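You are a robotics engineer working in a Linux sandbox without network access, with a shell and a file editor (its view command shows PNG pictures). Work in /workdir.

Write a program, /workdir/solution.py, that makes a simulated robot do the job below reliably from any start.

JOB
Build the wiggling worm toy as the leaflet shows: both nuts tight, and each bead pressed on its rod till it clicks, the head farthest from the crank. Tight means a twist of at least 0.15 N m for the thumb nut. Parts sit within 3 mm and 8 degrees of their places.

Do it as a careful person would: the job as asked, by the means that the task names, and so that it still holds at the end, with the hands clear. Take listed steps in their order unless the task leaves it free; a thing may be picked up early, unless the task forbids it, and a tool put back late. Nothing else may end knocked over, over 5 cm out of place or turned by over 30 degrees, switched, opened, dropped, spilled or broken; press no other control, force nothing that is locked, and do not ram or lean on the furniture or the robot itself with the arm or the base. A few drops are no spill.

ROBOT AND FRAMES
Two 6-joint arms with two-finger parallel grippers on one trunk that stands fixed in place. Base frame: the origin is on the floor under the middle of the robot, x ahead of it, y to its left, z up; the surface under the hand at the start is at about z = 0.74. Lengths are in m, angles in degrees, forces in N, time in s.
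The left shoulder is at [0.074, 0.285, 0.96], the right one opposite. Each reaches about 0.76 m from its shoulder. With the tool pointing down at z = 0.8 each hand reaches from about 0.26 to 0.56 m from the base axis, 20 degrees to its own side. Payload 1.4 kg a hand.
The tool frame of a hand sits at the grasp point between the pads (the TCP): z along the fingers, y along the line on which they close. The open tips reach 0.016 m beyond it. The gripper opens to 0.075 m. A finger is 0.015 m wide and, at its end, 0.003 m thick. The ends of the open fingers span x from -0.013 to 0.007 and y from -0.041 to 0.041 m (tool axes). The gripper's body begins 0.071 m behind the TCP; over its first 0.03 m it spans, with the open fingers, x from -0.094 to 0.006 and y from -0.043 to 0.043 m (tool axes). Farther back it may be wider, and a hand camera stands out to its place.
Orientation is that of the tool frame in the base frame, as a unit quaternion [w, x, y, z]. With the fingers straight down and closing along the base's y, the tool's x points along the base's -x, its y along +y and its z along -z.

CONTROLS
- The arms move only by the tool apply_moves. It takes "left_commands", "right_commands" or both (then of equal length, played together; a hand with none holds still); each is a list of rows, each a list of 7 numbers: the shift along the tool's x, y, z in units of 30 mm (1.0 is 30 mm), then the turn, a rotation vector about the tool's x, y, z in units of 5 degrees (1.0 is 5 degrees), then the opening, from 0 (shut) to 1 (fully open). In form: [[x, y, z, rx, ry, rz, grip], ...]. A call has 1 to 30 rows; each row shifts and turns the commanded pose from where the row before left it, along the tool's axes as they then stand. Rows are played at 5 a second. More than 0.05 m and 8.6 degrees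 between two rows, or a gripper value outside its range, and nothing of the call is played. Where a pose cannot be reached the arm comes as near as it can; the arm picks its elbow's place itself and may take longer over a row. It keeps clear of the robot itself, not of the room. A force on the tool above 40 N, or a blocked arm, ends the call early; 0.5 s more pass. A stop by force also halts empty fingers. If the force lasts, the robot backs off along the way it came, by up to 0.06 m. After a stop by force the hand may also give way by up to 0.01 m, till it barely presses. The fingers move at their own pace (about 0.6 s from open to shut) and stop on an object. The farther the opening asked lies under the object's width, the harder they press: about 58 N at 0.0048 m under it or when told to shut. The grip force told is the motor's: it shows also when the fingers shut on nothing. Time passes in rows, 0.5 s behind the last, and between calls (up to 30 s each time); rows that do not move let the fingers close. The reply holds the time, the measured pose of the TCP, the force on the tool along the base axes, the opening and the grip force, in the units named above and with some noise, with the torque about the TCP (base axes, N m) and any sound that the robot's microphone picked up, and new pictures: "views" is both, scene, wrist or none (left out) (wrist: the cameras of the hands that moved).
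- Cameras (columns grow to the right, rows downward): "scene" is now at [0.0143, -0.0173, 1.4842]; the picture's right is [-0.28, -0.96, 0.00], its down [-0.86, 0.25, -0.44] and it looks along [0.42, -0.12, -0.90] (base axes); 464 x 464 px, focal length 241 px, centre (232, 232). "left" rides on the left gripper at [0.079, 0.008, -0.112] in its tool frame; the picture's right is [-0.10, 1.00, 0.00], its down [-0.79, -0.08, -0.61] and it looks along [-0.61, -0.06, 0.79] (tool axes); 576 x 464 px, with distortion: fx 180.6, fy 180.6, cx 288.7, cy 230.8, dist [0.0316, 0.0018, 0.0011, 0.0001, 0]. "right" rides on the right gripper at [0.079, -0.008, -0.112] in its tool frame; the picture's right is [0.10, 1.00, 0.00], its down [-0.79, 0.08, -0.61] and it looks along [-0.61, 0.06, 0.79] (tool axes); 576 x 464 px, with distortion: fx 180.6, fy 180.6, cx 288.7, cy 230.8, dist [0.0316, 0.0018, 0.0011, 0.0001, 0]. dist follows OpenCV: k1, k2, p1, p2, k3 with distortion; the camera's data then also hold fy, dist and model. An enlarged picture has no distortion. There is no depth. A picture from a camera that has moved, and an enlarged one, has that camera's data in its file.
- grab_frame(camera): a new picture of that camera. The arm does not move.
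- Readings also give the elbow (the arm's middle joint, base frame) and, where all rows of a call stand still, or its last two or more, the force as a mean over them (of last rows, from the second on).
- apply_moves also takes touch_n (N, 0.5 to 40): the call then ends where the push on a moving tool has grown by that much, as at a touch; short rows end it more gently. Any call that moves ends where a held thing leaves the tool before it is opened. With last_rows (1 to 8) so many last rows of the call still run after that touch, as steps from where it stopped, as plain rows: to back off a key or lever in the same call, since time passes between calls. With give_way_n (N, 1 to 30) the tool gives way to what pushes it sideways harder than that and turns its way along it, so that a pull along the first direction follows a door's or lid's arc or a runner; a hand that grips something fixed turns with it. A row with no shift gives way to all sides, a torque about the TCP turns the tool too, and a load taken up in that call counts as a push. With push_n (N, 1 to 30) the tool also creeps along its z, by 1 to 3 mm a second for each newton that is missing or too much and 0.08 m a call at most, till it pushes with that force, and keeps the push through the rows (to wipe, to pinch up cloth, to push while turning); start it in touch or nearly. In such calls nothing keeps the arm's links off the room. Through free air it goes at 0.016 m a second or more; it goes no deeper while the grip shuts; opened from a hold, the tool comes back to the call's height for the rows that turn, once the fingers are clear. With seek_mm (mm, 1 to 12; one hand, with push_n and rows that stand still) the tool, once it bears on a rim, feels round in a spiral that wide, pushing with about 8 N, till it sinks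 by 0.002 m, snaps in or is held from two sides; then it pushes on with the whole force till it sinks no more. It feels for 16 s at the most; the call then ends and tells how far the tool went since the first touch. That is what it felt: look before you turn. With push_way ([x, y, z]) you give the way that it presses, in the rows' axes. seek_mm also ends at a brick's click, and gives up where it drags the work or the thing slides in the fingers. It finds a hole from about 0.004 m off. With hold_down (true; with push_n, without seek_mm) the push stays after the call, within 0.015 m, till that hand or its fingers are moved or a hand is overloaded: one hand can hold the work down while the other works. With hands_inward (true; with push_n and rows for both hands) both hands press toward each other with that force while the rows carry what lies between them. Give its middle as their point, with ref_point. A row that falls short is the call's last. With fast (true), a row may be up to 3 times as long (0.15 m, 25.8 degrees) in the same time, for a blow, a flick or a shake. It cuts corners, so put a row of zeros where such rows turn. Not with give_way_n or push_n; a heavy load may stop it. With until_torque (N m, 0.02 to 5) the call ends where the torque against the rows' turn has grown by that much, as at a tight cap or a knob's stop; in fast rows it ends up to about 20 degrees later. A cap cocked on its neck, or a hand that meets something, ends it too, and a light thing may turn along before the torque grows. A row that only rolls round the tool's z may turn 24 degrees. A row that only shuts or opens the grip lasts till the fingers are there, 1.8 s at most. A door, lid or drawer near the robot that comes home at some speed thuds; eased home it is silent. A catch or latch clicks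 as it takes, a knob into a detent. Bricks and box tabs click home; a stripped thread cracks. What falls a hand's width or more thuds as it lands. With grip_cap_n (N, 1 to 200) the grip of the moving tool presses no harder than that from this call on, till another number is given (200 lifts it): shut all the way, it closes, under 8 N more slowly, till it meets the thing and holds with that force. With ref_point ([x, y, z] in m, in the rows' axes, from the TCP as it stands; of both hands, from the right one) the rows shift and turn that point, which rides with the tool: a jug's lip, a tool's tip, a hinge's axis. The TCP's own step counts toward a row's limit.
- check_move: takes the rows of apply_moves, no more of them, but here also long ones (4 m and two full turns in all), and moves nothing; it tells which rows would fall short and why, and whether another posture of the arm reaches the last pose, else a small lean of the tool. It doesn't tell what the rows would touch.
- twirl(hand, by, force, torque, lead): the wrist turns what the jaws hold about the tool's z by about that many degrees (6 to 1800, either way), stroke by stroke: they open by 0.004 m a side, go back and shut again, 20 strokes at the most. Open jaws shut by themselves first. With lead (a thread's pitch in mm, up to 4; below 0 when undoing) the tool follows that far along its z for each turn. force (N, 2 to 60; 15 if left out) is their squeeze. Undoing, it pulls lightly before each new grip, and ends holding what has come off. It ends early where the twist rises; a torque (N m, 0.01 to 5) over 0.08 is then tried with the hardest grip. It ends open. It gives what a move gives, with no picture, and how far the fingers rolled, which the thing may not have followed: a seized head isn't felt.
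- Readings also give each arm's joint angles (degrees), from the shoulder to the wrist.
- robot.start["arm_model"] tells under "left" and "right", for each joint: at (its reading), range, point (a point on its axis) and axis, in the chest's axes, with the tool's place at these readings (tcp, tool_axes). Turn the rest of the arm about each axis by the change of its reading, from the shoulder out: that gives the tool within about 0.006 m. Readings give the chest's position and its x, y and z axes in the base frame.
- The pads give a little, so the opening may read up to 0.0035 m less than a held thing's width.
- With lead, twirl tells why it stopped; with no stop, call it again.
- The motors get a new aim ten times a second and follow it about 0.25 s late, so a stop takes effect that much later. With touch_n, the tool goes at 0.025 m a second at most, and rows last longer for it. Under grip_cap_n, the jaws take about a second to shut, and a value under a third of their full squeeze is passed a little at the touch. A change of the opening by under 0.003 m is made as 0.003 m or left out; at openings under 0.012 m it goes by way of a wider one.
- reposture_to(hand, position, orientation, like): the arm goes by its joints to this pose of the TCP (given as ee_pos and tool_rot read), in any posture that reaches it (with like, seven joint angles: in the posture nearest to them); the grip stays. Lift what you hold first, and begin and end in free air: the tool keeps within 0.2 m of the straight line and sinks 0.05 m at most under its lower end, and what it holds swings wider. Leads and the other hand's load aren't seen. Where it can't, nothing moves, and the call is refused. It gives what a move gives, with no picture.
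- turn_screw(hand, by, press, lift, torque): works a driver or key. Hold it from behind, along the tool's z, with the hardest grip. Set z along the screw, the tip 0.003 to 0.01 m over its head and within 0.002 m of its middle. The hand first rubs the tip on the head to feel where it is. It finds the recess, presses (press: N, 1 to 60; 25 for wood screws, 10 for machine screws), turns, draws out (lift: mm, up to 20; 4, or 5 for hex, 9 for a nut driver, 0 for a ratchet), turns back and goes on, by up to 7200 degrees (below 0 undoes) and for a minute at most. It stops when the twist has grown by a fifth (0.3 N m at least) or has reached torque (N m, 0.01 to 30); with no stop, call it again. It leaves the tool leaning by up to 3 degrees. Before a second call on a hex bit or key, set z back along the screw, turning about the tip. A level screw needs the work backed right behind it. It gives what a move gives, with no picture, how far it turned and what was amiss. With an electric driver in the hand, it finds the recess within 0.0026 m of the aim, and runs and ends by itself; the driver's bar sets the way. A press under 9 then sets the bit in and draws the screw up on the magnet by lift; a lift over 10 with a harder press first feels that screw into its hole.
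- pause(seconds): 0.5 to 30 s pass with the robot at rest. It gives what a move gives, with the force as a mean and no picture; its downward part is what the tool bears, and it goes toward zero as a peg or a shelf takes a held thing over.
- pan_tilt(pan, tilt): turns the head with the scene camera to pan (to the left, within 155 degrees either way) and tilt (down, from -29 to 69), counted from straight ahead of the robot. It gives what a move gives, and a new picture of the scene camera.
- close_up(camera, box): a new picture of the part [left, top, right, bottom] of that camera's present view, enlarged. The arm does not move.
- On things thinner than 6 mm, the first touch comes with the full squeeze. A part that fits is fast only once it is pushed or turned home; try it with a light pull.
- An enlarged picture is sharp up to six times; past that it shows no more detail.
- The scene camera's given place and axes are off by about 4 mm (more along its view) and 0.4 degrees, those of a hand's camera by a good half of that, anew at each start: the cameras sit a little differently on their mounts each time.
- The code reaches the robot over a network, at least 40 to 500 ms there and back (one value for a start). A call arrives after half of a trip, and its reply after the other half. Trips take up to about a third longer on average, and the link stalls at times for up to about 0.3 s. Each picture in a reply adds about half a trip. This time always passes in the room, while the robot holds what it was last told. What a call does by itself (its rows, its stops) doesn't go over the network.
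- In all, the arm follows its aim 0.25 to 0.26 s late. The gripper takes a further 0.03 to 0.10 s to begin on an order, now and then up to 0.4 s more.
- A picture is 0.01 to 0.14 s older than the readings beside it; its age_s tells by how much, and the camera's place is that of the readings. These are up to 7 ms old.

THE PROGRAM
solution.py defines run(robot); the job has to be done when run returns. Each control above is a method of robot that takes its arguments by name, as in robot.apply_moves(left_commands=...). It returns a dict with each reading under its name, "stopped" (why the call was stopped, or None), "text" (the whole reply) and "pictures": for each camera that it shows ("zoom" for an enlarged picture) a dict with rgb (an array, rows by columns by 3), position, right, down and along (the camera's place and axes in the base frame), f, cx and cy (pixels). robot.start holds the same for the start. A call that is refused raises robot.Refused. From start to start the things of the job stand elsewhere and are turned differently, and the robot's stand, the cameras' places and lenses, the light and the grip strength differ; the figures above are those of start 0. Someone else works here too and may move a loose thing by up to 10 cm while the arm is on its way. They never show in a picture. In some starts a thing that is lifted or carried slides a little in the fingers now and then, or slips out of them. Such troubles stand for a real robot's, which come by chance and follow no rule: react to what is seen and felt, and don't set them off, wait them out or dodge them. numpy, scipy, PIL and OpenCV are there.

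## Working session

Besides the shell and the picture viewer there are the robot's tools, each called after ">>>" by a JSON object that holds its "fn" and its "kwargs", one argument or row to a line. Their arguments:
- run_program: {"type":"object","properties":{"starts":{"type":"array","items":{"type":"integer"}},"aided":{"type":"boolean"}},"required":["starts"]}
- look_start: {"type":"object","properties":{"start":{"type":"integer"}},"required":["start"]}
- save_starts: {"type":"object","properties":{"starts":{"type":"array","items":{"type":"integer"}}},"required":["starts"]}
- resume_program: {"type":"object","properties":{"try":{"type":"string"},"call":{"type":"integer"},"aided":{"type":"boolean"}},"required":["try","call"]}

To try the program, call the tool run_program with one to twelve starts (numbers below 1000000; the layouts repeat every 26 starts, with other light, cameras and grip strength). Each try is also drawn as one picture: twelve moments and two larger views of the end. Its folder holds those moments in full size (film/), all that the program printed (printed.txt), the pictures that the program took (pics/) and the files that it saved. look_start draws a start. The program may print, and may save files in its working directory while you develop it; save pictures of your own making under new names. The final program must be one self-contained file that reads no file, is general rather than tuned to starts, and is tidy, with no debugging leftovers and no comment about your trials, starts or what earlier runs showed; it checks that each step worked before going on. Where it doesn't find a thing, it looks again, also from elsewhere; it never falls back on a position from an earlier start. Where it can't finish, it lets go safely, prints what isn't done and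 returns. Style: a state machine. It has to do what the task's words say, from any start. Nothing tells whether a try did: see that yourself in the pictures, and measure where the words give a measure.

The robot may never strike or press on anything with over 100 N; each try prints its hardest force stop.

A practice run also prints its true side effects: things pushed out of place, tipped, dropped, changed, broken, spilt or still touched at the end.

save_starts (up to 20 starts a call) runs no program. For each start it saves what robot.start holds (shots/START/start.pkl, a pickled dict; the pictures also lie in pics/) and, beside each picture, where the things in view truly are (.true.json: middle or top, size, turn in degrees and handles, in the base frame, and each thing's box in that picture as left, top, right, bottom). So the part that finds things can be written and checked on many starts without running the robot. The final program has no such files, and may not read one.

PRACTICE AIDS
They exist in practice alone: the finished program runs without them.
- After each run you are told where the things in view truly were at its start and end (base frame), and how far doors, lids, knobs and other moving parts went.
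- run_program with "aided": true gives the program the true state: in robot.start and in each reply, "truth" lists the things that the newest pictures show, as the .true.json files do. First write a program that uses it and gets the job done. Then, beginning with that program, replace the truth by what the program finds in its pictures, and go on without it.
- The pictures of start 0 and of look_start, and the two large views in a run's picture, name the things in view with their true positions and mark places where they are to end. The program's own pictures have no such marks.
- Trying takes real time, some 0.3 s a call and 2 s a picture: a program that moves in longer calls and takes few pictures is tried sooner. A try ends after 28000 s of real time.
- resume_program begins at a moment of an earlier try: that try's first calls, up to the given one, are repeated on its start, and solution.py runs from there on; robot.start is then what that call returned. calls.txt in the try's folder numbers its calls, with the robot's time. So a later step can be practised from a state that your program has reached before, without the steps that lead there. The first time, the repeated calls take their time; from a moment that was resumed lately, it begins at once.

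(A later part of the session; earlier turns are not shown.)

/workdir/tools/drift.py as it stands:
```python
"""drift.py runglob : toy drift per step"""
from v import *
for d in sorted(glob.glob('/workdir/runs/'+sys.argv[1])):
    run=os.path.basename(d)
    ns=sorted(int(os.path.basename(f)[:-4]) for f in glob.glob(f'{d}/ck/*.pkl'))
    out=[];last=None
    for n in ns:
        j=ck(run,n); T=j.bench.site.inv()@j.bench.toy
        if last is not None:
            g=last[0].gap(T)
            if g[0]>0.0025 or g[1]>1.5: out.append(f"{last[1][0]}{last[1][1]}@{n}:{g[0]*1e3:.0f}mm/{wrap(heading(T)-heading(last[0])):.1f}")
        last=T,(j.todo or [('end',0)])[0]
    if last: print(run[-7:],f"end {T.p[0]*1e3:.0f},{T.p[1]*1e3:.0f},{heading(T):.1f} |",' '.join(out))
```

>>> {"fn": "run_program", "kwargs": {
  "starts": [156,157,158,160,161,162,164,165,172,173,174,181],
  "aided": true
}}

```text
start 156: the program ran to its end; ended at 2689 s after 1549 calls; force stops 0; side effects: none; picture: runs/039_start156/film.png
truly, at the start (base frame, m): guide bar middle [0.215, -0.063, 0.758], turned -90.0 degrees; grass card middle [0.46, -0.063, 0.773], turned -90.0 degrees; push rod middle [0.27, 0.204, 0.791], turned -90.0 degrees; push rod middle [0.32, 0.204, 0.791], turned -90.0 degrees; push rod middle [0.37, 0.204, 0.791], turned -90.0 degrees; push rod middle [0.42, 0.204, 0.791], turned -90.0 degrees; push rod middle [0.27, 0.156, 0.791], turned -90.0 degrees; push rod middle [0.32, 0.156, 0.791], turned -90.0 degrees; push rod middle [0.37, 0.156, 0.791], turned -90.0 degrees; push rod middle [0.42, 0.156, 0.791], turned -90.0 degrees; thumb nut middle [0.277, -0.093, 0.755], turned 32.0 degrees; thumb nut middle [0.184, -0.257, 0.755], turned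 -65.0 degrees; head bead middle [0.346, -0.449, 0.753], turned 133.0 degrees; body bead middle [0.261, -0.27, 0.762], turned 123.0 degrees; body bead middle [0.43, -0.363, 0.762], turned -90.0 degrees; body bead middle [0.285, -0.16, 0.762], turned 21.0 degrees
truly, at the end (base frame, m): guide bar middle [0.346, -0.055, 0.832], turned -93.0 degrees; grass card middle [0.315, -0.053, 0.784], turned -93.0 degrees; push rod middle [0.349, 0.02, 0.855], turned -82.0 degrees; push rod middle [0.352, 0.05, 0.857], turned -119.0 degrees; push rod middle [0.347, -0.04, 0.845], turned -108.0 degrees; push rod middle [0.344, -0.1, 0.854], turned -138.0 degrees; push rod middle [0.341, -0.159, 0.855], turned -127.0 degrees; push rod middle [0.348, -0.009, 0.849], turned -108.0 degrees; push rod middle [0.346, -0.07, 0.848], turned -108.0 degrees; push rod middle [0.343, -0.13, 0.857], turned -120.0 degrees; thumb nut middle [0.354, 0.092, 0.847], turned 50.0 degrees; thumb nut middle [0.339, -0.2, 0.847], turned 35.0 degrees; head bead middle [0.353, 0.05, 0.897], turned -94.0 degrees; body bead middle [0.348, -0.04, 0.885], turned 153.0 degrees; body bead middle [0.346, -0.071, 0.887], turned 2.0 degrees; body bead middle [0.345, -0.099, 0.893], turned -60.0 degrees
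take: something is in the fingers' way
The toy is built.

start 157: the program ran to its end; ended at 2433 s after 1649 calls; force stops 0; side effects: none; picture: runs/039_start157/film.png
truly, at the start (base frame, m): guide bar middle [0.364, -0.057, 0.758], turned 88.0 degrees; grass card middle [0.61, -0.113, 0.773], turned -90.0 degrees; push rod middle [0.42, 0.154, 0.791], turned -90.0 degrees; push rod middle [0.47, 0.154, 0.791], turned -90.0 degrees; push rod middle [0.52, 0.154, 0.791], turned -90.0 degrees; push rod middle [0.57, 0.154, 0.791], turned -90.0 degrees; push rod middle [0.42, 0.106, 0.791], turned -90.0 degrees; push rod middle [0.47, 0.106, 0.791], turned -90.0 degrees; push rod middle [0.52, 0.106, 0.791], turned -90.0 degrees; push rod middle [0.57, 0.106, 0.791], turned -90.0 degrees; thumb nut middle [0.428, -0.23, 0.755], turned -89.0 degrees; thumb nut middle [0.307, -0.227, 0.752], turned -8.0 degrees; head bead middle [0.607, -0.423, 0.762], turned 87.0 degrees; body bead middle [0.421, -0.121, 0.762], turned -6.0 degrees; body bead middle [0.668, -0.415, 0.762], turned -148.0 degrees; body bead middle [0.406, -0.303, 0.762], turned -75.0 degrees
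truly, at the end (base frame, m): guide bar middle [0.497, -0.089, 0.832], turned 78.0 degrees; grass card middle [0.466, -0.082, 0.784], turned -102.0 degrees; push rod middle [0.488, -0.133, 0.854], turned -117.0 degrees; push rod middle [0.512, -0.016, 0.854], turned -95.0 degrees; push rod middle [0.506, -0.045, 0.848], turned -117.0 degrees; push rod middle [0.494, -0.103, 0.848], turned -117.0 degrees; push rod middle [0.474, -0.192, 0.854], turned -122.0 degrees; push rod middle [0.48, -0.161, 0.857], turned -141.0 degrees; push rod middle [0.52, 0.014, 0.857], turned -9.0 degrees; push rod middle [0.5, -0.074, 0.845], turned -112.0 degrees; thumb nut middle [0.527, 0.055, 0.847], turned -90.0 degrees; thumb nut middle [0.466, -0.231, 0.847], turned -80.0 degrees; head bead middle [0.52, 0.014, 0.897], turned -99.0 degrees; body bead middle [0.473, -0.193, 0.894], turned 25.0 degrees; body bead middle [0.479, -0.161, 0.897], turned -69.0 degrees; body bead middle [0.501, -0.074, 0.885], turned -19.0 degrees
The toy is built.

start 158: the program ran to its end; ended at 2246 s after 1529 calls; force stops 0; side effects: none; picture: runs/039_start158/film.png
truly, at the start (base frame, m): guide bar middle [0.315, -0.063, 0.758], turned -90.0 degrees; grass card middle [0.56, -0.063, 0.773], turned -90.0 degrees; push rod middle [0.37, 0.204, 0.791], turned -90.0 degrees; push rod middle [0.42, 0.204, 0.791], turned -90.0 degrees; push rod middle [0.47, 0.204, 0.791], turned -90.0 degrees; push rod middle [0.52, 0.204, 0.791], turned -90.0 degrees; push rod middle [0.37, 0.156, 0.791], turned -90.0 degrees; push rod middle [0.42, 0.156, 0.791], turned -90.0 degrees; push rod middle [0.47, 0.156, 0.791], turned -90.0 degrees; push rod middle [0.52, 0.156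, 0.791], turned -90.0 degrees; thumb nut middle [0.257, 0.048, 0.752], turned -163.0 degrees; thumb nut middle [0.252, -0.164, 0.746], turned 134.0 degrees; head bead middle [0.575, -0.445, 0.753], turned -39.0 degrees; body bead middle [0.279, -0.302, 0.762], turned 29.0 degrees; body bead middle [0.53, -0.363, 0.762], turned -90.0 degrees; body bead middle [0.363, -0.223, 0.762], turned -81.0 degrees
truly, at the end (base frame, m): guide bar middle [0.452, -0.058, 0.832], turned -90.0 degrees; grass card middle [0.42, -0.057, 0.784], turned -90.0 degrees; push rod middle [0.452, 0.048, 0.857], turned -158.0 degrees; push rod middle [0.451, 0.017, 0.854], turned -105.0 degrees; push rod middle [0.451, -0.013, 0.848], turned -105.0 degrees; push rod middle [0.452, -0.073, 0.848], turned -105.0 degrees; push rod middle [0.451, -0.163, 0.854], turned -135.0 degrees; push rod middle [0.452, -0.132, 0.857], turned -116.0 degrees; push rod middle [0.451, -0.043, 0.845], turned -101.0 degrees; push rod middle [0.452, -0.102, 0.854], turned -105.0 degrees; thumb nut middle [0.452, 0.089, 0.847], turned 67.0 degrees; thumb nut middle [0.451, -0.203, 0.847], turned -143.0 degrees; head bead middle [0.451, 0.048, 0.897], turned -92.0 degrees; body bead middle [0.452, -0.102, 0.894], turned 141.0 degrees; body bead middle [0.45, -0.013, 0.888], turned 18.0 degrees; body bead middle [0.451, 0.016, 0.894], turned -50.0 degrees
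take: something is in the fingers' way
The toy is built.

start 160: the program ran to its end; ended at 2072 s after 1566 calls; force stops 0; side effects: none; picture: runs/039_start160/film.png
truly, at the start (base frame, m): guide bar middle [0.306, 0.125, 0.755], turned -90.0 degrees; grass card middle [0.61, 0.037, 0.773], turned -90.0 degrees; push rod middle [0.42, 0.304, 0.791], turned -90.0 degrees; push rod middle [0.47, 0.304, 0.791], turned -90.0 degrees; push rod middle [0.52, 0.304, 0.791], turned -90.0 degrees; push rod middle [0.57, 0.304, 0.791], turned -90.0 degrees; push rod middle [0.42, 0.256, 0.791], turned -90.0 degrees; push rod middle [0.47, 0.256, 0.791], turned -90.0 degrees; push rod middle [0.52, 0.256, 0.791], turned -90.0 degrees; push rod middle [0.57, 0.256, 0.791], turned -90.0 degrees; thumb nut middle [0.427, -0.027, 0.755], turned -107.0 degrees; thumb nut middle [0.357, -0.099, 0.755], turned 82.0 degrees; head bead middle [0.553, -0.309, 0.753], turned -49.0 degrees; body bead middle [0.423, 0.044, 0.762], turned -41.0 degrees; body bead middle [0.58, -0.263, 0.762], turned -90.0 degrees; body bead middle [0.403, -0.222, 0.762], turned 77.0 degrees
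truly, at the end (base frame, m): guide bar middle [0.498, 0.038, 0.832], turned -92.0 degrees; grass card middle [0.467, 0.039, 0.784], turned -92.0 degrees; push rod middle [0.5, 0.113, 0.855], turned -107.0 degrees; push rod middle [0.498, 0.053, 0.845], turned -104.0 degrees; push rod middle [0.497, -0.008, 0.854], turned -115.0 degrees; push rod middle [0.493, -0.067, 0.855], turned -139.0 degrees; push rod middle [0.502, 0.143, 0.857], turned -154.0 degrees; push rod middle [0.499, 0.083, 0.849], turned -107.0 degrees; push rod middle [0.497, 0.023, 0.848], turned -107.0 degrees; push rod middle [0.495, -0.037, 0.857], turned -126.0 degrees; thumb nut middle [0.493, -0.108, 0.847], turned -162.0 degrees; thumb nut middle [0.504, 0.184, 0.847], turned 110.0 degrees; head bead middle [0.501, 0.143, 0.897], turned -91.0 degrees; body bead middle [0.5, 0.112, 0.894], turned -26.0 degrees; body bead middle [0.499, 0.082, 0.888], turned -15.0 degrees; body bead middle [0.492, -0.068, 0.894], turned 101.0 degrees
The toy is built.

start 161: the program ran to its end; ended at 1804 s after 1358 calls; force stops 0; side effects: none; picture: runs/039_start161/film.png
truly, at the start (base frame, m): guide bar middle [0.293, -0.073, 0.758], turned -91.0 degrees; grass card middle [0.56, -0.063, 0.773], turned -90.0 degrees; push rod middle [0.37, 0.204, 0.791], turned -90.0 degrees; push rod middle [0.42, 0.204, 0.791], turned -90.0 degrees; push rod middle [0.47, 0.204, 0.791], turned -90.0 degrees; push rod middle [0.52, 0.204, 0.791], turned -90.0 degrees; push rod middle [0.37, 0.156, 0.791], turned -90.0 degrees; push rod middle [0.42, 0.156, 0.791], turned -90.0 degrees; push rod middle [0.47, 0.156, 0.791], turned -90.0 degrees; push rod middle [0.52, 0.156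, 0.791], turned -90.0 degrees; thumb nut middle [0.344, -0.023, 0.755], turned 165.0 degrees; thumb nut middle [0.345, -0.264, 0.755], turned 78.0 degrees; head bead middle [0.338, -0.372, 0.762], turned 135.0 degrees; body bead middle [0.369, -0.161, 0.762], turned 84.0 degrees; body bead middle [0.53, -0.363, 0.762], turned -90.0 degrees; body bead middle [0.606, -0.351, 0.762], turned 35.0 degrees
truly, at the end (base frame, m): guide bar middle [0.446, -0.058, 0.832], turned -92.0 degrees; grass card middle [0.414, -0.057, 0.784], turned -92.0 degrees; push rod middle [0.45, 0.047, 0.857], turned -77.0 degrees; push rod middle [0.447, 0.016, 0.854], turned -107.0 degrees; push rod middle [0.447, -0.013, 0.848], turned -107.0 degrees; push rod middle [0.446, -0.073, 0.848], turned -107.0 degrees; push rod middle [0.442, -0.163, 0.854], turned -137.0 degrees; push rod middle [0.443, -0.133, 0.857], turned -121.0 degrees; push rod middle [0.446, -0.043, 0.845], turned -102.0 degrees; push rod middle [0.445, -0.103, 0.854], turned -119.0 degrees; thumb nut middle [0.45, 0.088, 0.847], turned -172.0 degrees; thumb nut middle [0.442, -0.203, 0.847], turned 80.0 degrees; head bead middle [0.45, 0.047, 0.897], turned -94.0 degrees; body bead middle [0.445, -0.043, 0.885], turned 101.0 degrees; body bead middle [0.446, -0.013, 0.888], turned 17.0 degrees; body bead middle [0.446, -0.104, 0.894], turned 55.0 degrees
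take: something is in the fingers' way
The toy is built.

start 162: the program ran to its end; ended at 2577 s after 1554 calls; force stops 0; side effects: none; picture: runs/039_start162/film.png
truly, at the start (base frame, m): guide bar middle [0.353, -0.019, 0.758], turned 89.0 degrees; grass card middle [0.61, -0.113, 0.773], turned -90.0 degrees; push rod middle [0.42, 0.154, 0.791], turned -90.0 degrees; push rod middle [0.47, 0.154, 0.791], turned -90.0 degrees; push rod middle [0.52, 0.154, 0.791], turned -90.0 degrees; push rod middle [0.57, 0.154, 0.791], turned -90.0 degrees; push rod middle [0.42, 0.106, 0.791], turned -90.0 degrees; push rod middle [0.47, 0.106, 0.791], turned -90.0 degrees; push rod middle [0.52, 0.106, 0.791], turned -90.0 degrees; push rod middle [0.57, 0.106, 0.791], turned -90.0 degrees; thumb nut middle [0.32, -0.22, 0.755], turned 172.0 degrees; thumb nut middle [0.433, -0.054, 0.755], turned 30.0 degrees; head bead middle [0.632, -0.485, 0.753], turned -167.0 degrees; body bead middle [0.334, -0.313, 0.762], turned -31.0 degrees; body bead middle [0.58, -0.413, 0.762], turned -90.0 degrees; body bead middle [0.43, -0.134, 0.762], turned -114.0 degrees
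truly, at the end (base frame, m): guide bar middle [0.493, -0.103, 0.832], turned 89.0 degrees; grass card middle [0.461, -0.102, 0.784], turned -91.0 degrees; push rod middle [0.455, -0.462, 0.753], turned 176.0 degrees; push rod middle [0.494, -0.028, 0.853], turned -106.0 degrees; push rod middle [0.493, -0.059, 0.847], turned -130.0 degrees; push rod middle [0.493, -0.118, 0.849], turned -106.0 degrees; push rod middle [0.489, -0.208, 0.853], turned -119.0 degrees; push rod middle [0.49, -0.178, 0.857], turned -135.0 degrees; push rod middle [0.494, -0.088, 0.846], turned -106.0 degrees; push rod middle [0.494, 0.002, 0.857], turned 169.0 degrees; thumb nut middle [0.489, -0.249, 0.847], turned 154.0 degrees; thumb nut middle [0.496, 0.043, 0.847], turned -84.0 degrees; head bead middle [0.494, 0.002, 0.897], turned -90.0 degrees; body bead middle [0.494, -0.029, 0.893], turned 31.0 degrees; body bead middle [0.489, -0.178, 0.897], turned 1.0 degrees; body bead middle [0.458, -0.423, 0.763], turned -149.0 degrees
approach: the right arm can't get where it has to
Not sure to be done: the push rod 6 isn't seen at its place; the grey bead on rod 6 isn't seen at its place

start 164: the program ran to its end; ended at 1950 s after 1396 calls; force stops 0; side effects: none; picture: runs/039_start164/film.png
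truly, at the start (base frame, m): guide bar middle [0.265, 0.094, 0.758], turned -93.0 degrees; grass card middle [0.51, 0.037, 0.773], turned -90.0 degrees; push rod middle [0.32, 0.304, 0.791], turned -90.0 degrees; push rod middle [0.37, 0.304, 0.791], turned -90.0 degrees; push rod middle [0.42, 0.304, 0.791], turned -90.0 degrees; push rod middle [0.47, 0.304, 0.791], turned -90.0 degrees; push rod middle [0.32, 0.256, 0.791], turned -90.0 degrees; push rod middle [0.37, 0.256, 0.791], turned -90.0 degrees; push rod middle [0.42, 0.256, 0.791], turned -90.0 degrees; push rod middle [0.47, 0.256, 0.791], turned -90.0 degrees; thumb nut middle [0.209, 0.084, 0.753], turned 101.0 degrees; thumb nut middle [0.276, -0.137, 0.755], turned 62.0 degrees; head bead middle [0.222, -0.357, 0.753], turned 164.0 degrees; body bead middle [0.59, -0.22, 0.762], turned -93.0 degrees; body bead middle [0.48, -0.263, 0.762], turned -90.0 degrees; body bead middle [0.196, -0.195, 0.753], turned 111.0 degrees
truly, at the end (base frame, m): guide bar middle [0.393, 0.037, 0.832], turned -92.0 degrees; grass card middle [0.362, 0.038, 0.784], turned -92.0 degrees; push rod middle [0.397, 0.143, 0.857], turned 141.0 degrees; push rod middle [0.393, 0.052, 0.845], turned -107.0 degrees; push rod middle [0.392, -0.008, 0.854], turned -128.0 degrees; push rod middle [0.389, -0.068, 0.855], turned -137.0 degrees; push rod middle [0.396, 0.113, 0.855], turned -90.0 degrees; push rod middle [0.395, 0.081, 0.848], turned -107.0 degrees; push rod middle [0.393, 0.022, 0.848], turned -106.0 degrees; push rod middle [0.39, -0.037, 0.857], turned -139.0 degrees; thumb nut middle [0.388, -0.108, 0.847], turned 34.0 degrees; thumb nut middle [0.4, 0.183, 0.847], turned 111.0 degrees; head bead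 middle [0.397, 0.143, 0.897], turned -94.0 degrees; body bead middle [0.394, -0.009, 0.893], turned -91.0 degrees; body bead middle [0.395, 0.022, 0.887], turned 1.0 degrees; body bead middle [0.389, -0.068, 0.894], turned 65.0 degrees
The toy is built.

start 165: the program ran to its end; ended at 2591 s after 1800 calls; force stops 0; side effects: none; picture: runs/039_start165/film.png
truly, at the start (base frame, m): guide bar middle [0.415, -0.063, 0.758], turned -90.0 degrees; grass card middle [0.66, -0.063, 0.773], turned -90.0 degrees; push rod middle [0.47, 0.204, 0.791], turned -90.0 degrees; push rod middle [0.52, 0.204, 0.791], turned -90.0 degrees; push rod middle [0.57, 0.204, 0.791], turned -90.0 degrees; push rod middle [0.62, 0.204, 0.791], turned -90.0 degrees; push rod middle [0.47, 0.156, 0.791], turned -90.0 degrees; push rod middle [0.52, 0.156, 0.791], turned -90.0 degrees; push rod middle [0.57, 0.156, 0.791], turned -90.0 degrees; push rod middle [0.62, 0.156, 0.791], turned -90.0 degrees; thumb nut middle [0.48, -0.048, 0.755], turned -168.0 degrees; thumb nut middle [0.357, -0.084, 0.752], turned -154.0 degrees; head bead middle [0.561, -0.465, 0.753], turned 171.0 degrees; body bead middle [0.462, -0.331, 0.762], turned -93.0 degrees; body bead middle [0.63, -0.363, 0.762], turned -90.0 degrees; body bead middle [0.352, -0.231, 0.753], turned 53.0 degrees
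truly, at the end (base frame, m): guide bar middle [0.534, -0.057, 0.832], turned -92.0 degrees; grass card middle [0.502, -0.055, 0.784], turned -92.0 degrees; push rod middle [0.536, -0.013, 0.849], turned -107.0 degrees; push rod middle [0.534, -0.042, 0.845], turned -102.0 degrees; push rod middle [0.533, -0.073, 0.848], turned -122.0 degrees; push rod middle [0.537, 0.018, 0.855], turned -107.0 degrees; push rod middle [0.529, -0.161, 0.855], turned -131.0 degrees; push rod middle [0.531, -0.132, 0.857], turned -119.0 degrees; push rod middle [0.533, -0.102, 0.854], turned -108.0 degrees; push rod middle [0.539, 0.048, 0.857], turned -112.0 degrees; thumb nut middle [0.539, 0.089, 0.847], turned -132.0 degrees; thumb nut middle [0.529, -0.202, 0.847], turned 138.0 degrees; head bead middle [0.54, 0.048, 0.897], turned -91.0 degrees; body bead middle [0.537, 0.018, 0.894], turned -50.0 degrees; body bead middle [0.537, -0.015, 0.888], turned -21.0 degrees; body bead middle [0.533, -0.102, 0.893], turned 94.0 degrees
tighten: the nut isn't tight yet
take: something is in the fingers' way
take: something is in the fingers' way
The toy is built.

start 172: the program ran to its end; ended at 2709 s after 1898 calls; force stops 0; side effects: none; picture: runs/039_start172/film.png
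truly, at the start (base frame, m): guide bar middle [0.265, 0.037, 0.758], turned -90.0 degrees; grass card middle [0.51, 0.037, 0.773], turned -90.0 degrees; push rod middle [0.32, 0.304, 0.791], turned -90.0 degrees; push rod middle [0.37, 0.304, 0.791], turned -90.0 degrees; push rod middle [0.42, 0.304, 0.791], turned -90.0 degrees; push rod middle [0.47, 0.304, 0.791], turned -90.0 degrees; push rod middle [0.32, 0.256, 0.791], turned -90.0 degrees; push rod middle [0.37, 0.256, 0.791], turned -90.0 degrees; push rod middle [0.42, 0.256, 0.791], turned -90.0 degrees; push rod middle [0.47, 0.256, 0.791], turned -90.0 degrees; thumb nut middle [0.207, 0.048, 0.752], turned -116.0 degrees; thumb nut middle [0.412, -0.213, 0.755], turned -91.0 degrees; head bead middle [0.457, -0.328, 0.753], turned -79.0 degrees; body bead middle [0.23, -0.215, 0.762], turned 33.0 degrees; body bead middle [0.542, -0.266, 0.762], turned -177.0 degrees; body bead middle [0.378, -0.16, 0.762], turned 72.0 degrees
truly, at the end (base frame, m): guide bar middle [0.397, 0.036, 0.832], turned -92.0 degrees; grass card middle [0.365, 0.038, 0.784], turned -92.0 degrees; push rod middle [0.399, 0.141, 0.857], turned -98.0 degrees; push rod middle [0.398, 0.082, 0.847], turned -107.0 degrees; push rod middle [0.397, -0.008, 0.855], turned -107.0 degrees; push rod middle [0.393, -0.069, 0.853], turned -137.0 degrees; push rod middle [0.398, 0.112, 0.853], turned -107.0 degrees; push rod middle [0.399, 0.052, 0.846], turned -107.0 degrees; push rod middle [0.396, 0.022, 0.849], turned -107.0 degrees; push rod middle [0.394, -0.038, 0.857], turned -118.0 degrees; thumb nut middle [0.393, -0.109, 0.847], turned -23.0 degrees; thumb nut middle [0.401, 0.182, 0.847], turned -52.0 degrees; head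 bead middle [0.398, 0.141, 0.897], turned -95.0 degrees; body bead middle [0.397, -0.008, 0.895], turned 60.0 degrees; body bead middle [0.397, 0.081, 0.887], turned -92.0 degrees; body bead middle [0.391, -0.069, 0.892], turned 56.0 degrees
Not sure to be done: the grey bead on rod 2 isn't seen at its place; the grey bead on rod 8 isn't seen at its place; the blue bead on rod 5 isn't seen at its place

start 173: the program ran to its end; ended at 2053 s after 1467 calls; force stops 0; side effects: none; picture: runs/039_start173/film.png
truly, at the start (base frame, m): guide bar middle [0.365, -0.063, 0.758], turned -90.0 degrees; grass card middle [0.61, -0.063, 0.773], turned -90.0 degrees; push rod middle [0.42, 0.204, 0.791], turned -90.0 degrees; push rod middle [0.47, 0.204, 0.791], turned -90.0 degrees; push rod middle [0.52, 0.204, 0.791], turned -90.0 degrees; push rod middle [0.57, 0.204, 0.791], turned -90.0 degrees; push rod middle [0.42, 0.156, 0.791], turned -90.0 degrees; push rod middle [0.47, 0.156, 0.791], turned -90.0 degrees; push rod middle [0.52, 0.156, 0.791], turned -90.0 degrees; push rod middle [0.57, 0.156, 0.791], turned -90.0 degrees; thumb nut middle [0.419, 0.04, 0.755], turned -108.0 degrees; thumb nut middle [0.41, -0.206, 0.755], turned 5.0 degrees; head bead middle [0.457, -0.409, 0.753], turned -133.0 degrees; body bead middle [0.324, -0.26, 0.762], turned 131.0 degrees; body bead middle [0.58, -0.363, 0.762], turned -90.0 degrees; body bead middle [0.483, -0.256, 0.762], turned 172.0 degrees
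truly, at the end (base frame, m): guide bar middle [0.5, -0.059, 0.832], turned -92.0 degrees; grass card middle [0.467, -0.058, 0.784], turned -92.0 degrees; push rod middle [0.503, 0.045, 0.857], turned -145.0 degrees; push rod middle [0.502, 0.016, 0.855], turned -107.0 degrees; push rod middle [0.501, -0.014, 0.849], turned -108.0 degrees; push rod middle [0.5, -0.074, 0.848], turned -107.0 degrees; push rod middle [0.495, -0.164, 0.855], turned -137.0 degrees; push rod middle [0.496, -0.134, 0.857], turned -120.0 degrees; push rod middle [0.498, -0.104, 0.853], turned -107.0 degrees; push rod middle [0.5, -0.044, 0.845], turned -107.0 degrees; thumb nut middle [0.505, 0.087, 0.847], turned -114.0 degrees; thumb nut middle [0.494, -0.204, 0.847], turned -10.0 degrees; head bead middle [0.501, 0.044, 0.897], turned -94.0 degrees; body bead middle [0.5, -0.044, 0.885], turned 159.0 degrees; body bead middle [0.501, -0.015, 0.888], turned -18.0 degrees; body bead middle [0.498, -0.105, 0.893], turned 168.0 degrees
The toy is built.

start 174: the program ran to its end; ended at 1808 s after 1389 calls; force stops 0; side effects: none; picture: runs/039_start174/film.png
truly, at the start (base frame, m): guide bar middle [0.415, -0.013, 0.758], turned -90.0 degrees; grass card middle [0.66, -0.013, 0.773], turned -90.0 degrees; push rod middle [0.47, 0.254, 0.791], turned -90.0 degrees; push rod middle [0.52, 0.254, 0.791], turned -90.0 degrees; push rod middle [0.57, 0.254, 0.791], turned -90.0 degrees; push rod middle [0.62, 0.254, 0.791], turned -90.0 degrees; push rod middle [0.47, 0.206, 0.791], turned -90.0 degrees; push rod middle [0.52, 0.206, 0.791], turned -90.0 degrees; push rod middle [0.57, 0.206, 0.791], turned -90.0 degrees; push rod middle [0.62,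 0.206, 0.791], turned -90.0 degrees; thumb nut middle [0.352, 0.052, 0.746], turned -23.0 degrees; thumb nut middle [0.36, -0.098, 0.753], turned 34.0 degrees; head bead middle [0.548, -0.394, 0.753], turned 140.0 degrees; body bead middle [0.417, -0.212, 0.762], turned 149.0 degrees; body bead middle [0.63, -0.313, 0.762], turned -90.0 degrees; body bead middle [0.481, -0.198, 0.762], turned -126.0 degrees
truly, at the end (base frame, m): guide bar middle [0.54, -0.005, 0.832], turned -88.0 degrees; grass card middle [0.508, -0.006, 0.784], turned -88.0 degrees; push rod middle [0.538, 0.04, 0.848], turned -115.0 degrees; push rod middle [0.541, -0.019, 0.848], turned -133.0 degrees; push rod middle [0.541, -0.08, 0.857], turned -133.0 degrees; push rod middle [0.537, 0.07, 0.854], turned -103.0 degrees; push rod middle [0.542, -0.11, 0.854], turned -117.0 degrees; push rod middle [0.539, 0.01, 0.845], turned -104.0 degrees; push rod middle [0.542, -0.049, 0.854], turned -121.0 degrees; push rod middle [0.536, 0.101, 0.857], turned -84.0 degrees; thumb nut middle [0.535, 0.141, 0.847], turned -37.0 degrees; thumb nut middle [0.544, -0.151, 0.847], turned 128.0 degrees; head bead middle [0.534, 0.101, 0.897], turned -88.0 degrees; body bead middle [0.542, -0.049, 0.894], turned 177.0 degrees; body bead middle [0.536, 0.04, 0.887], turned -8.0 degrees; body bead middle [0.539, 0.01, 0.885], turned -81.0 degrees
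The toy is built.

start 181: the program ran to its end; ended at 2363 s after 1698 calls; force stops 0; side effects: none; picture: runs/039_start181/film.png
truly, at the start (base frame, m): guide bar middle [0.265, -0.013, 0.758], turned -90.0 degrees; grass card middle [0.51, -0.013, 0.773], turned -90.0 degrees; push rod middle [0.32, 0.254, 0.791], turned -90.0 degrees; push rod middle [0.37, 0.254, 0.791], turned -90.0 degrees; push rod middle [0.42, 0.254, 0.791], turned -90.0 degrees; push rod middle [0.47, 0.254, 0.791], turned -90.0 degrees; push rod middle [0.32, 0.206, 0.791], turned -90.0 degrees; push rod middle [0.37, 0.206, 0.791], turned -90.0 degrees; push rod middle [0.42, 0.206, 0.791], turned -90.0 degrees; push rod middle [0.47, 0.206, 0.791], turned -90.0 degrees; thumb nut middle [0.208, 0.057, 0.752], turned -77.0 degrees; thumb nut middle [0.243, -0.209, 0.755], turned 153.0 degrees; head bead middle [0.392, -0.376, 0.753], turned -179.0 degrees; body bead middle [0.314, -0.164, 0.762], turned -29.0 degrees; body bead middle [0.48, -0.313, 0.762], turned -90.0 degrees; body bead middle [0.253, -0.291, 0.762], turned 151.0 degrees
truly, at the end (base frame, m): guide bar middle [0.397, -0.011, 0.832], turned -92.0 degrees; grass card middle [0.365, -0.01, 0.784], turned -92.0 degrees; push rod middle [0.401, 0.095, 0.857], turned -144.0 degrees; push rod middle [0.398, 0.034, 0.848], turned -120.0 degrees; push rod middle [0.396, -0.027, 0.848], turned -107.0 degrees; push rod middle [0.395, -0.085, 0.857], turned -138.0 degrees; push rod middle [0.399, 0.063, 0.854], turned -94.0 degrees; push rod middle [0.397, 0.004, 0.845], turned -88.0 degrees; push rod middle [0.396, -0.056, 0.854], turned -107.0 degrees; push rod middle [0.393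, -0.116, 0.855], turned -115.0 degrees; thumb nut middle [0.392, -0.157, 0.847], turned -160.0 degrees; thumb nut middle [0.402, 0.135, 0.847], turned -175.0 degrees; head bead middle [0.401, 0.095, 0.897], turned -93.0 degrees; body bead middle [0.399, 0.061, 0.894], turned -14.0 degrees; body bead middle [0.395, -0.028, 0.887], turned -2.0 degrees; body bead middle [0.396, -0.056, 0.893], turned 177.0 degrees
take: something is in the fingers' way
The toy is built.
```

```bash
cd /workdir; for r in 156 157 158 160 161 162 164 165 172 173 174 181; do f=runs/039_start$r/log.txt; echo "== $r $(grep -c ' offsets ' $f) passes $(grep -c ' straighten ' $f) acts; $(grep ' inspect ' $f | tail -1 | sed 's/  */ /g' | cut -c13-) $(grep ' offsets ' $f | tail -1 | sed 's/  */ /g' | cut -c13-)"; done; cd tools; python3 drift.py '039_*'; cd ..; grep -n TROUBLE runs/039_start162/log.txt
```

```text
== 156 3 passes 9 acts; inspect phase -4.998 face -1.939 toy [-13.82 7.91 0. ] -3.01 offsets [1.51 1.87 0.79 1.19 1.13 1.38 1.85 2.24]
== 157 7 passes 23 acts; inspect phase -0.994 face 3.328 toy [-13.4 23.81 0. ] -12.355 offsets [1.46 1.13 2.06 1.55 2.62 2.18 1.07 1.72]
== 158 3 passes 10 acts; inspect phase 1.242 face -1.993 toy [-8.15 5.1 0. ] -0.313 offsets [0.85 1.79 1.76 1.48 1.52 1.15 2.26 0.94]
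== 160 5 passes 15 acts; inspect phase -4.415 face 0.75 toy [-12.01 -0.14 0. ] -2.249 offsets [1.42 0.77 0.6 1.41 2.15 1.59 1.29 1.13]
== 161 3 passes 10 acts; inspect phase 1.058 face -2.23 toy [-13.91 4.47 0. ] -1.857 offsets [1.61 2.24 1.69 1.24 1.53 1.63 0.84 2.11]
== 162 6 passes 12 acts; inspect phase 11.097 face 1.617 toy [-17.42 9.78 0. ] -1.325 offsets [ 1.3 1.08 2.2 1.79 2.04 -1. 1.37 2.22]
== 164 3 passes 7 acts; inspect phase 0.0 face -1.597 toy [-16.75 -0.72 0. ] -2.256 offsets [1.44 2.53 1.35 1.45 2.35 2.39 1.46 0.3 ]
== 165 3 passes 10 acts; inspect phase -6.311 face 2.055 toy [-25.15 5.2 0. ] -2.375 offsets [1.96 1.23 2.33 0.45 2.17 1.63 1.86 2.23]
== 172 11 passes 39 acts; inspect phase 6.303 face -3.145 toy [-12.48 -1.08 0. ] -1.667 offsets [2.35 3.57 1.89 2.48 3.61 1.77 1.85 3.52]
== 173 3 passes 9 acts; inspect phase -5.971 face -1.339 toy [-10.45 3.39 0. ] -2.276 offsets [2.06 1.98 0.68 0.62 1.82 0.84 0.86 0.75]
== 174 2 passes 5 acts; inspect phase 6.261 face 0.306 toy [-19.34 7.62 0. ] 1.672 offsets [2.41 1.21 2.05 0.26 1.46 2.12 2.36 2.01]
== 181 5 passes 14 acts; inspect phase -4.8 face -1.134 toy [-13.11 1.43 0. ] -2.022 offsets [1.86 1.99 0.46 1.79 1.87 1.44 2.38 0.71]
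tart156 end -14,8,-3.0 | nut0@296:11mm/1.9 nut1@472:9mm/-5.1
tart157 end -13,24,-12.4 | nut0@294:24mm/-6.1 nut1@471:16mm/-5.6
tart158 end -8,5,-0.3 | nut0@283:7mm/1.1 nut1@457:5mm/-1.7
tart160 end -12,1,-2.2 | nut0@278:4mm/1.1 nut1@462:9mm/-3.2
tart161 end -14,4,-1.8 | nut0@292:8mm/1.8 nut1@469:9mm/-3.5
tart162 end -17,9,-1.4 | nut0@326:13mm/2.4 nut1@504:10mm/-3.7
tart164 end -17,-0,-2.3 | nut0@289:7mm/1.6 nut1@466:10mm/-3.8
tart165 end -25,5,-2.4 | nut0@407:18mm/1.6 nut1@606:10mm/-3.4
tart172 end -13,-1,-1.7 | nut0@301:9mm/0.4 nut1@470:6mm/-2.3
tart173 end -10,3,-2.3 | nut0@260:4mm/0.8 nut1@437:9mm/-3.2
tart174 end -19,8,1.7 | nut0@294:16mm/4.4 nut1@472:8mm/-2.8
tart181 end -13,2,-2.1 | nut0@366:5mm/1.2 nut1@545:9mm/-3.3
777:[932 1607] TROUBLE Hindered("the right arm can't get where it has to")
```

```bash
cd /workdir && grep -E "inspect|offsets|straighten|ALIGN|FACE|TEXT|RISE|led|press " runs/039_start162/log.txt | awk '{n=substr($1,2)+0} n>1180' | sed 's/  */ /g; s/\[ /[/g; s/ \]/]/g; s/^\[\([0-9]*\) [0-9]*\]/\1/' | cut -c1-110 | head -60; echo; grep -E "inspect|offsets" runs/039_start172/log.txt | sed 's/  */ /g; s/ toy.*//' | cut -c1-90
```

```text
1202 RISE 12 -1000.0
1240 press left [41. 47. 51. 66. 92. -78.] pitch [0. -12.]
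1251 TEXT heard: snap
1252 TEXT stopped in row 5 (left hand): the held thing left the tool; the commanded pose is now the measured o
1261 inspect phase 10.909 face 81.205 toy [-17.46 9.75 0.] -1.312
1261 FACE 
1261 RISE 16 -1000.0
1310 inspect phase 11.044 face 1.405 toy [-17.46 9.67 0.] -1.317
1318 offsets [1.52 3.52 3.31 1.54 5.1 -1. 2.19 3.52]
1318 straighten 1 right [31. 35. 79. 37. 80. -25.]
1329 led [0.51 -0.6 -0.] [0.25 -0.03 -0.27] 27.2
1330 led [0.36 -0.31 0.] [0.06 0.14 -0.2] 27.2
1332 straighten 2 right [27. 33. 82. 37. 73. -37.]
1343 led [-0.01 0.36 -0.] [-0.08 -0.31 -0.12] 26.9
1343 led [-0.01 0.36 -0.] [-0.08 -0.31 -0.12] 26.9
1345 straighten 4 right [22. 31. 84. 43. 76. -43.]
1356 led [-0.84 0.05 -0.] [-0.33 -0.02 -0.12] 27.2
1357 led [-0.21 0.23 0.] [-0.13 0.08 0.2] 27.2
1359 straighten 7 right [9. 25. 91. 45. 72. -56.]
1370 led [0.03 1.27 -0.] [0.32 -0.21 0.03] 26.2
1371 led [0.24 0.37 -0.] [-0.04 -0.2 0.03] 26.2
1376 inspect phase 11.109 face 1.312 toy [-17.46 9.68 0.] -1.306
1385 offsets [1.87 3.1 1.01 1.73 1.68 -1. 2.78 1.35]
1385 straighten 1 right [30. 36. 77. 39. 75. -34.]
1398 led [-0.72 -0.5 -0.] [0.14 -0.12 -0.08] 26.6
1399 led [-0.18 0.52 -0.] [-0. 0.02 -0.08] 26.6
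1401 straighten 6 right [14. 27. 89. 45. 73. -51.]
1414 led [0.15 0.71 -0.] [0.39 -0.06 0.09] 26.6
1415 led [0.59 -0.34 -0.] [0.2 0. 0.24] 26.6
1420 inspect phase 11.317 face 1.544 toy [-17.43 9.67 0.] -1.321
1429 offsets [2.27 3.1 1.19 1.79 1.75 -1. 2.56 2.84]
1429 straighten 1 right [30. 36. 77. 39. 75. -35.]
1443 led [-0.21 -0.22 -0.] [0.38 -0.36 -0.04] 26.2
1443 led [-0.21 -0.22 -0.] [0.38 -0.36 -0.04] 26.2
1445 straighten 6 right [14. 27. 89. 45. 73. -51.]
1456 led [-0.33 1.28 -0.] [-0.06 -0.52 -0.19] 26.6
1457 led [-0.44 -0.39 -0.] [-0.12 -0.25 -0.3] 26.6
1459 straighten 7 right [9. 28. 87. 49. 69. -66.]
1471 led [-0.64 0.33 -0.] [0.03 0.13 -0.15] 27.2
1472 led [0.51 0.34 -0.] [-0.06 0.03 -0.06] 27.2
1477 inspect phase 11.119 face 1.401 toy [-17.45 9.66 0.] -1.312
1486 offsets [2.7 3.36 2.01 1.83 1.86 -1. 1.13 2.04]
1486 straighten 0 right [34. 39. 71. 40. 81. -22.]
1498 straighten 1 right [30. 36. 77. 39. 75. -35.]
1509 led [-0.77 0.03 -0.] [0.12 -0.1 -0.22] 26.6
1510 led [-1.01 0.17 -0.] [-0.02 -0.16 0.05] 26.6
1516 inspect phase 11.099 face 1.113 toy [-17.44 9.7 0.] -1.314
1525 offsets [2.88 1.06 2.07 1.84 1.92 -1. 1.28 2.1]
1525 straighten 0 right [34. 39. 71. 40. 81. -22.]
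1539 led [0.08 -0.12 -0.] [0.18 -0.26 -0.04] 26.9
1539 led [0.08 -0.12 -0.] [0.18 -0.26 -0.04] 26.9
1544 inspect phase 11.097 face 1.617 toy [-17.42 9.78 0.] -1.325
1553 offsets [1.3 1.08 2.2 1.79 2.04 -1. 1.37 2.22]

[1264 1870] inspect phase 5.69 face -9.157
[1281 1896] inspect phase 25.818 face 0.571
[1303 1924] inspect phase 5.474 face 0.589
[1303 1924] offsets [2.05 3.61 4.27 4.58 5.26 3.18 3.27 3.8 ]
[1409 2056] inspect phase 5.474 face 0.51
[1409 2056] offsets [2.67 2.54 2.24 1.05 3.37 1.78 1.6 2.04]
[1455 2118] inspect phase 5.931 face -1.348
[1455 2118] offsets [2.09 3.73 2.67 1.49 3.38 1.77 1.83 2.68]
[1518 2201] inspect phase 6.501 face -1.481
[1518 2201] offsets [2.47 3.62 1.85 1.84 1.44 1.89 2.21 2.65]
[1562 2261] inspect phase 6.411 face -1.599
[1562 2261] offsets [1.92 1.17 2.28 2.05 3.44 2.09 2.55 2.18]
[1594 2309] inspect phase 5.945 face -1.819
[1594 2309] offsets [2.13 1.5 2.58 2.17 1.02 2.12 1.79 2.8 ]
[1626 2358] inspect phase 6.244 face -1.574
[1632 2365] offsets [2.32 2. 2.8 2.33 3.23 2.39 1.84 2.88]
[1697 2450] inspect phase 6.487 face -1.497
[1703 2458] offsets [2.54 3.11 2.49 2.3 3.1 1.97 2.32 3.93]
[1763 2534] inspect phase 6.303 face -1.75
[1763 2534] offsets [2.49 3.54 1.03 2.64 3.46 2.24 2.55 2.17]
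[1840 2631] inspect phase 6.303 face -2.841
[1840 2631] offsets [1.91 3.63 1.4 2.58 1.25 2.34 1.49 3.41]
[1898 2708] inspect phase 6.303 face -3.145
[1898 2708] offsets [2.35 3.57 1.89 2.48 3.61 1.77 1.85 3.52]
```

```bash
cd /workdir && tools/l1 039_start162 895 950 " look | miss | toy |hover|in hand" 150; ls runs/039_start162/dbg | awk -F_ '$1>=915 && $1<=945' | tr '\n' ' '
```

```text
897 seen rod [-1.41 -0.1 0.08] [0.36 -3.07 -0.] 0.927 89; 908 RELEASE ; 913 seen grey [2.65 1.87 0.33] [0. 0. 0.] 0.81 149; 913 placed grey 5 [2.57 1.91 1.33] 0.0; 913 CHOOSE [('grey', 5)]; 913 PRESS ; 913 press right [25. 42. 61. 69. 93. -46.] pitch [0. 8.]; 918 seen grey [0.06 -0.63 0.07] [0. 0. 0.] 0.906 173; 918 placed grey 5 [2.64 1.28 1.4] 0.0; 924 TEXT heard: snap; 924 pressed 8 [1.99 9.71 20.15] [0.3 0.4 1.6] 26.6 snap; 928 cams 4.16 0.848 56 [1.25]; 931 seen grey [-3.26 -1. -3.04] [0. 0. 0.] 0.065 13; 931 CHOOSE [('grey', 7)]; 931 APPROACH ; 931 plan right 1.57 at [-59.14 -338.58 12.5] [-22. 34. 110. 18. 86. -3.] pitch [16. 0.] (array([-35. , -290. , 12.5]), 0); 932 TROUBLE Hindered("the right arm can't get where it has to"); 932 RECOVER ; 934 CHOOSE [('grey', 7)]; 934 APPROACH ; 934 plan right 1.697 at [-58.67 -338.65 12.5] [-22. 35. 108. 22. 98. 41.] pitch [16. 0.] (array([-35. , -290. , 12.5]), 0); 938 seen grey [-3.42 1.99 0.22] [0. 0. 0.] 0.951 137; 938 hole 0.007; 938 CHOOSE [('grey', 7)]; 938 APPROACH ; 938 plan right 0.992 at [-62.13 -336.72 12.72] [-25. 33. 113. 19. 71. -49.] pitch [22. -0.] ; 941 seen grey [-0.15 -0.9 0.] [0. 0. 0.] 0.875 126; 941 hole 0.051; 941 TAKE ; 947 gripped 26.6 [-0.17 0.33 -1.6] 51.2; 950 INSERT ; 
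0917_toy.pkl 0918_fitted_grey.pkl 0928_toy.pkl 0930_toy.pkl 0931_fitted_grey.pkl 0934_toy.pkl 0938_loose_grey.pkl 0941_loose_grey.pkl 
```

```bash
cd /workdir && python3 tools/show.py 039_start162 0917_toy 0918_fit 0928_toy 0931_fit c=3 s=0.8 m=0; tools/l1 039_start162 913 931 "placed|seen" 120; sed -n 913,927p runs/039_start162/calls.txt | tr '\n' ';'; echo; grep -h " pressed " runs/039_start1*/log.txt runs/037_start1*/log.txt | sed 's/\[ */[/g; s/[][]/ /g' | awk '{print $4,$5,$6,$7,$11}' | python3 -c "
import sys,numpy as np
A=np.array([list(map(float,l.split())) for l in sys.stdin]); np.set_printoptions(precision=1,suppress=True)
print(len(A)); print(np.percentile(A,[0,2,10,50,90,98,100],axis=0)); print(A[(abs(A[:,2])>4.5)|(A[:,3]>7)|(A[:,4]>22.5)])"
```

```text
10
913 CHOOSE [('grey', 5)]; 913 PRESS ; 913 press right [25. 42. 61. 69. 93. -46.] pitch [0. 8.]; 917 look right [0.1 -0.65 -0.03] [-0.16 -0.06 -0.21] [1322. 1. 0.05 749. 573.]; 917 toy bar [-0.17 0.12] 0.01 0.629 282; 924 TEXT heard: snap; 924 pressed 8 [1.99 9.71 20.15] [0.3 0.4 1.6] 26.6 snap; 928 look right [-0.21 0.7 0.07] [-0.02 -0.04 0.05] [1298. 1. 0.05 732. 566.]; 928 toy bar [-0.04 -0.01] 0.009 0.643 293; 928 cams 4.16 0.848 56 [1.25]; 930 look right [-0.06 0.13 -0.01] [-0.05 -0.02 -0.02] [1305. 1. 0.05 738. 567.]; 930 toy bar [-0.01 0.03] -0.006 0.638 291; 931 CHOOSE [('grey', 7)]; 931 APPROACH ; 931 plan right 1.57 at [-59.14 -338.58 12.5] [-22. 34. 110. 18. 86. -3.] pitch [16. 0.] (array([-35. , -290. , 12; 
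913 1570.8 s close_up;914 1572.8 s apply_moves;915 1576.5 s apply_moves;916 1577.0 s close_up;917 1577.6 s close_up;918 1578.3 s close_up;919 1580.2 s apply_moves;920 1581.6 s apply_moves;921 1583.0 s apply_moves;922 1584.6 s apply_moves;923 1586.1 s apply_moves;924 1588.3 s apply_moves;925 1590.3 s apply_moves;926 1592.6 s apply_moves;927 1593.1 s close_up;
185
[[ 4.  -4.3 -4.9 -1.7 10.8]
 [ 8.  -3.1 -3.1  1.5 18.8]
 [ 8.8 -1.6 -1.7  3.6 20. ]
 [12.  -0.1  0.9  5.5 20.6]
 [16.   1.8  3.6  7.5 21. ]
 [18.   3.3  6.2  8.8 21.3]
 [18.   4.6  9.7 20.1 26.6]]
[[16.   0.5  0.6  7.2 21.1]
 [16.  -2.9 -2.   8.3 21.3]
 [16.  -0.7  0.5  7.4 20.9]
 [14.   3.   6.5  6.  20.7]
 [16.   0.   3.4  7.6 20.8]
 [14.  -0.8 -2.4  7.1 21.2]
 [14.   1.1  2.3  7.2 20.8]
 [14.   1.4  1.8  7.6 20.8]
 [16.   0.4  0.9  7.2 20.8]
 [14.   1.4  6.8  7.4 21.2]
 [14.  -0.6  0.9  8.  21.1]
 [16.  -0.   1.   7.1 21.1]
 [ 8.   2.   9.7 20.1 26.6]
 [16.   0.9  0.7  7.7 21. ]
 [12.  -0.3  6.2  6.5 20.7]
 [14.   1.9 -0.   7.2 20.7]
 [14.   2.7  0.2  7.  20.7]
 [14.   0.2  1.8  9.4 20.9]
 [16.   0.9  1.6  8.5 21.3]
 [14.   0.8  2.1  9.7 20.9]
 [16.  -0.1  2.1  9.1 20.9]
 [16.   0.7 -4.1  8.6 20.7]
 [16.   0.1  0.8  7.3 21.3]
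 [12.  -1.1  4.3  7.2 20.8]
 [10.  -0.7  6.3  6.6 20.5]
 [14.   0.7  2.4  7.5 21.1]
 [14.  -3.5 -0.2  7.6 20.7]
 [10.  -1.2 -4.9  7.5 20.4]
 [14.   1.4  2.4  7.2 20.6]
 [ 8.   0.4  4.5  4.  19.1]
 [12.   1.   0.7  7.7 20.9]
 [14.   1.1  5.   7.  20.6]
 [18.   0.3  0.3  8.7 21.6]
 [10.   1.5  5.   5.5 20.6]
 [14.   1.3  4.3  7.7 20.6]
 [16.  -0.8 -1.8  7.6 21. ]
 [16.   1.2  0.4  7.  21. ]
 [14.  -0.6  4.8  6.7 18.9]
 [16.  -0.1 -0.6  8.  21.4]
 [14.   0.7  0.8  8.6 21. ]
 [16.  -1.5  0.6  7.  21. ]
 [16.   0.4  0.8  7.1 21. ]
 [18.  -1.4  0.2  7.9 20.9]]
```

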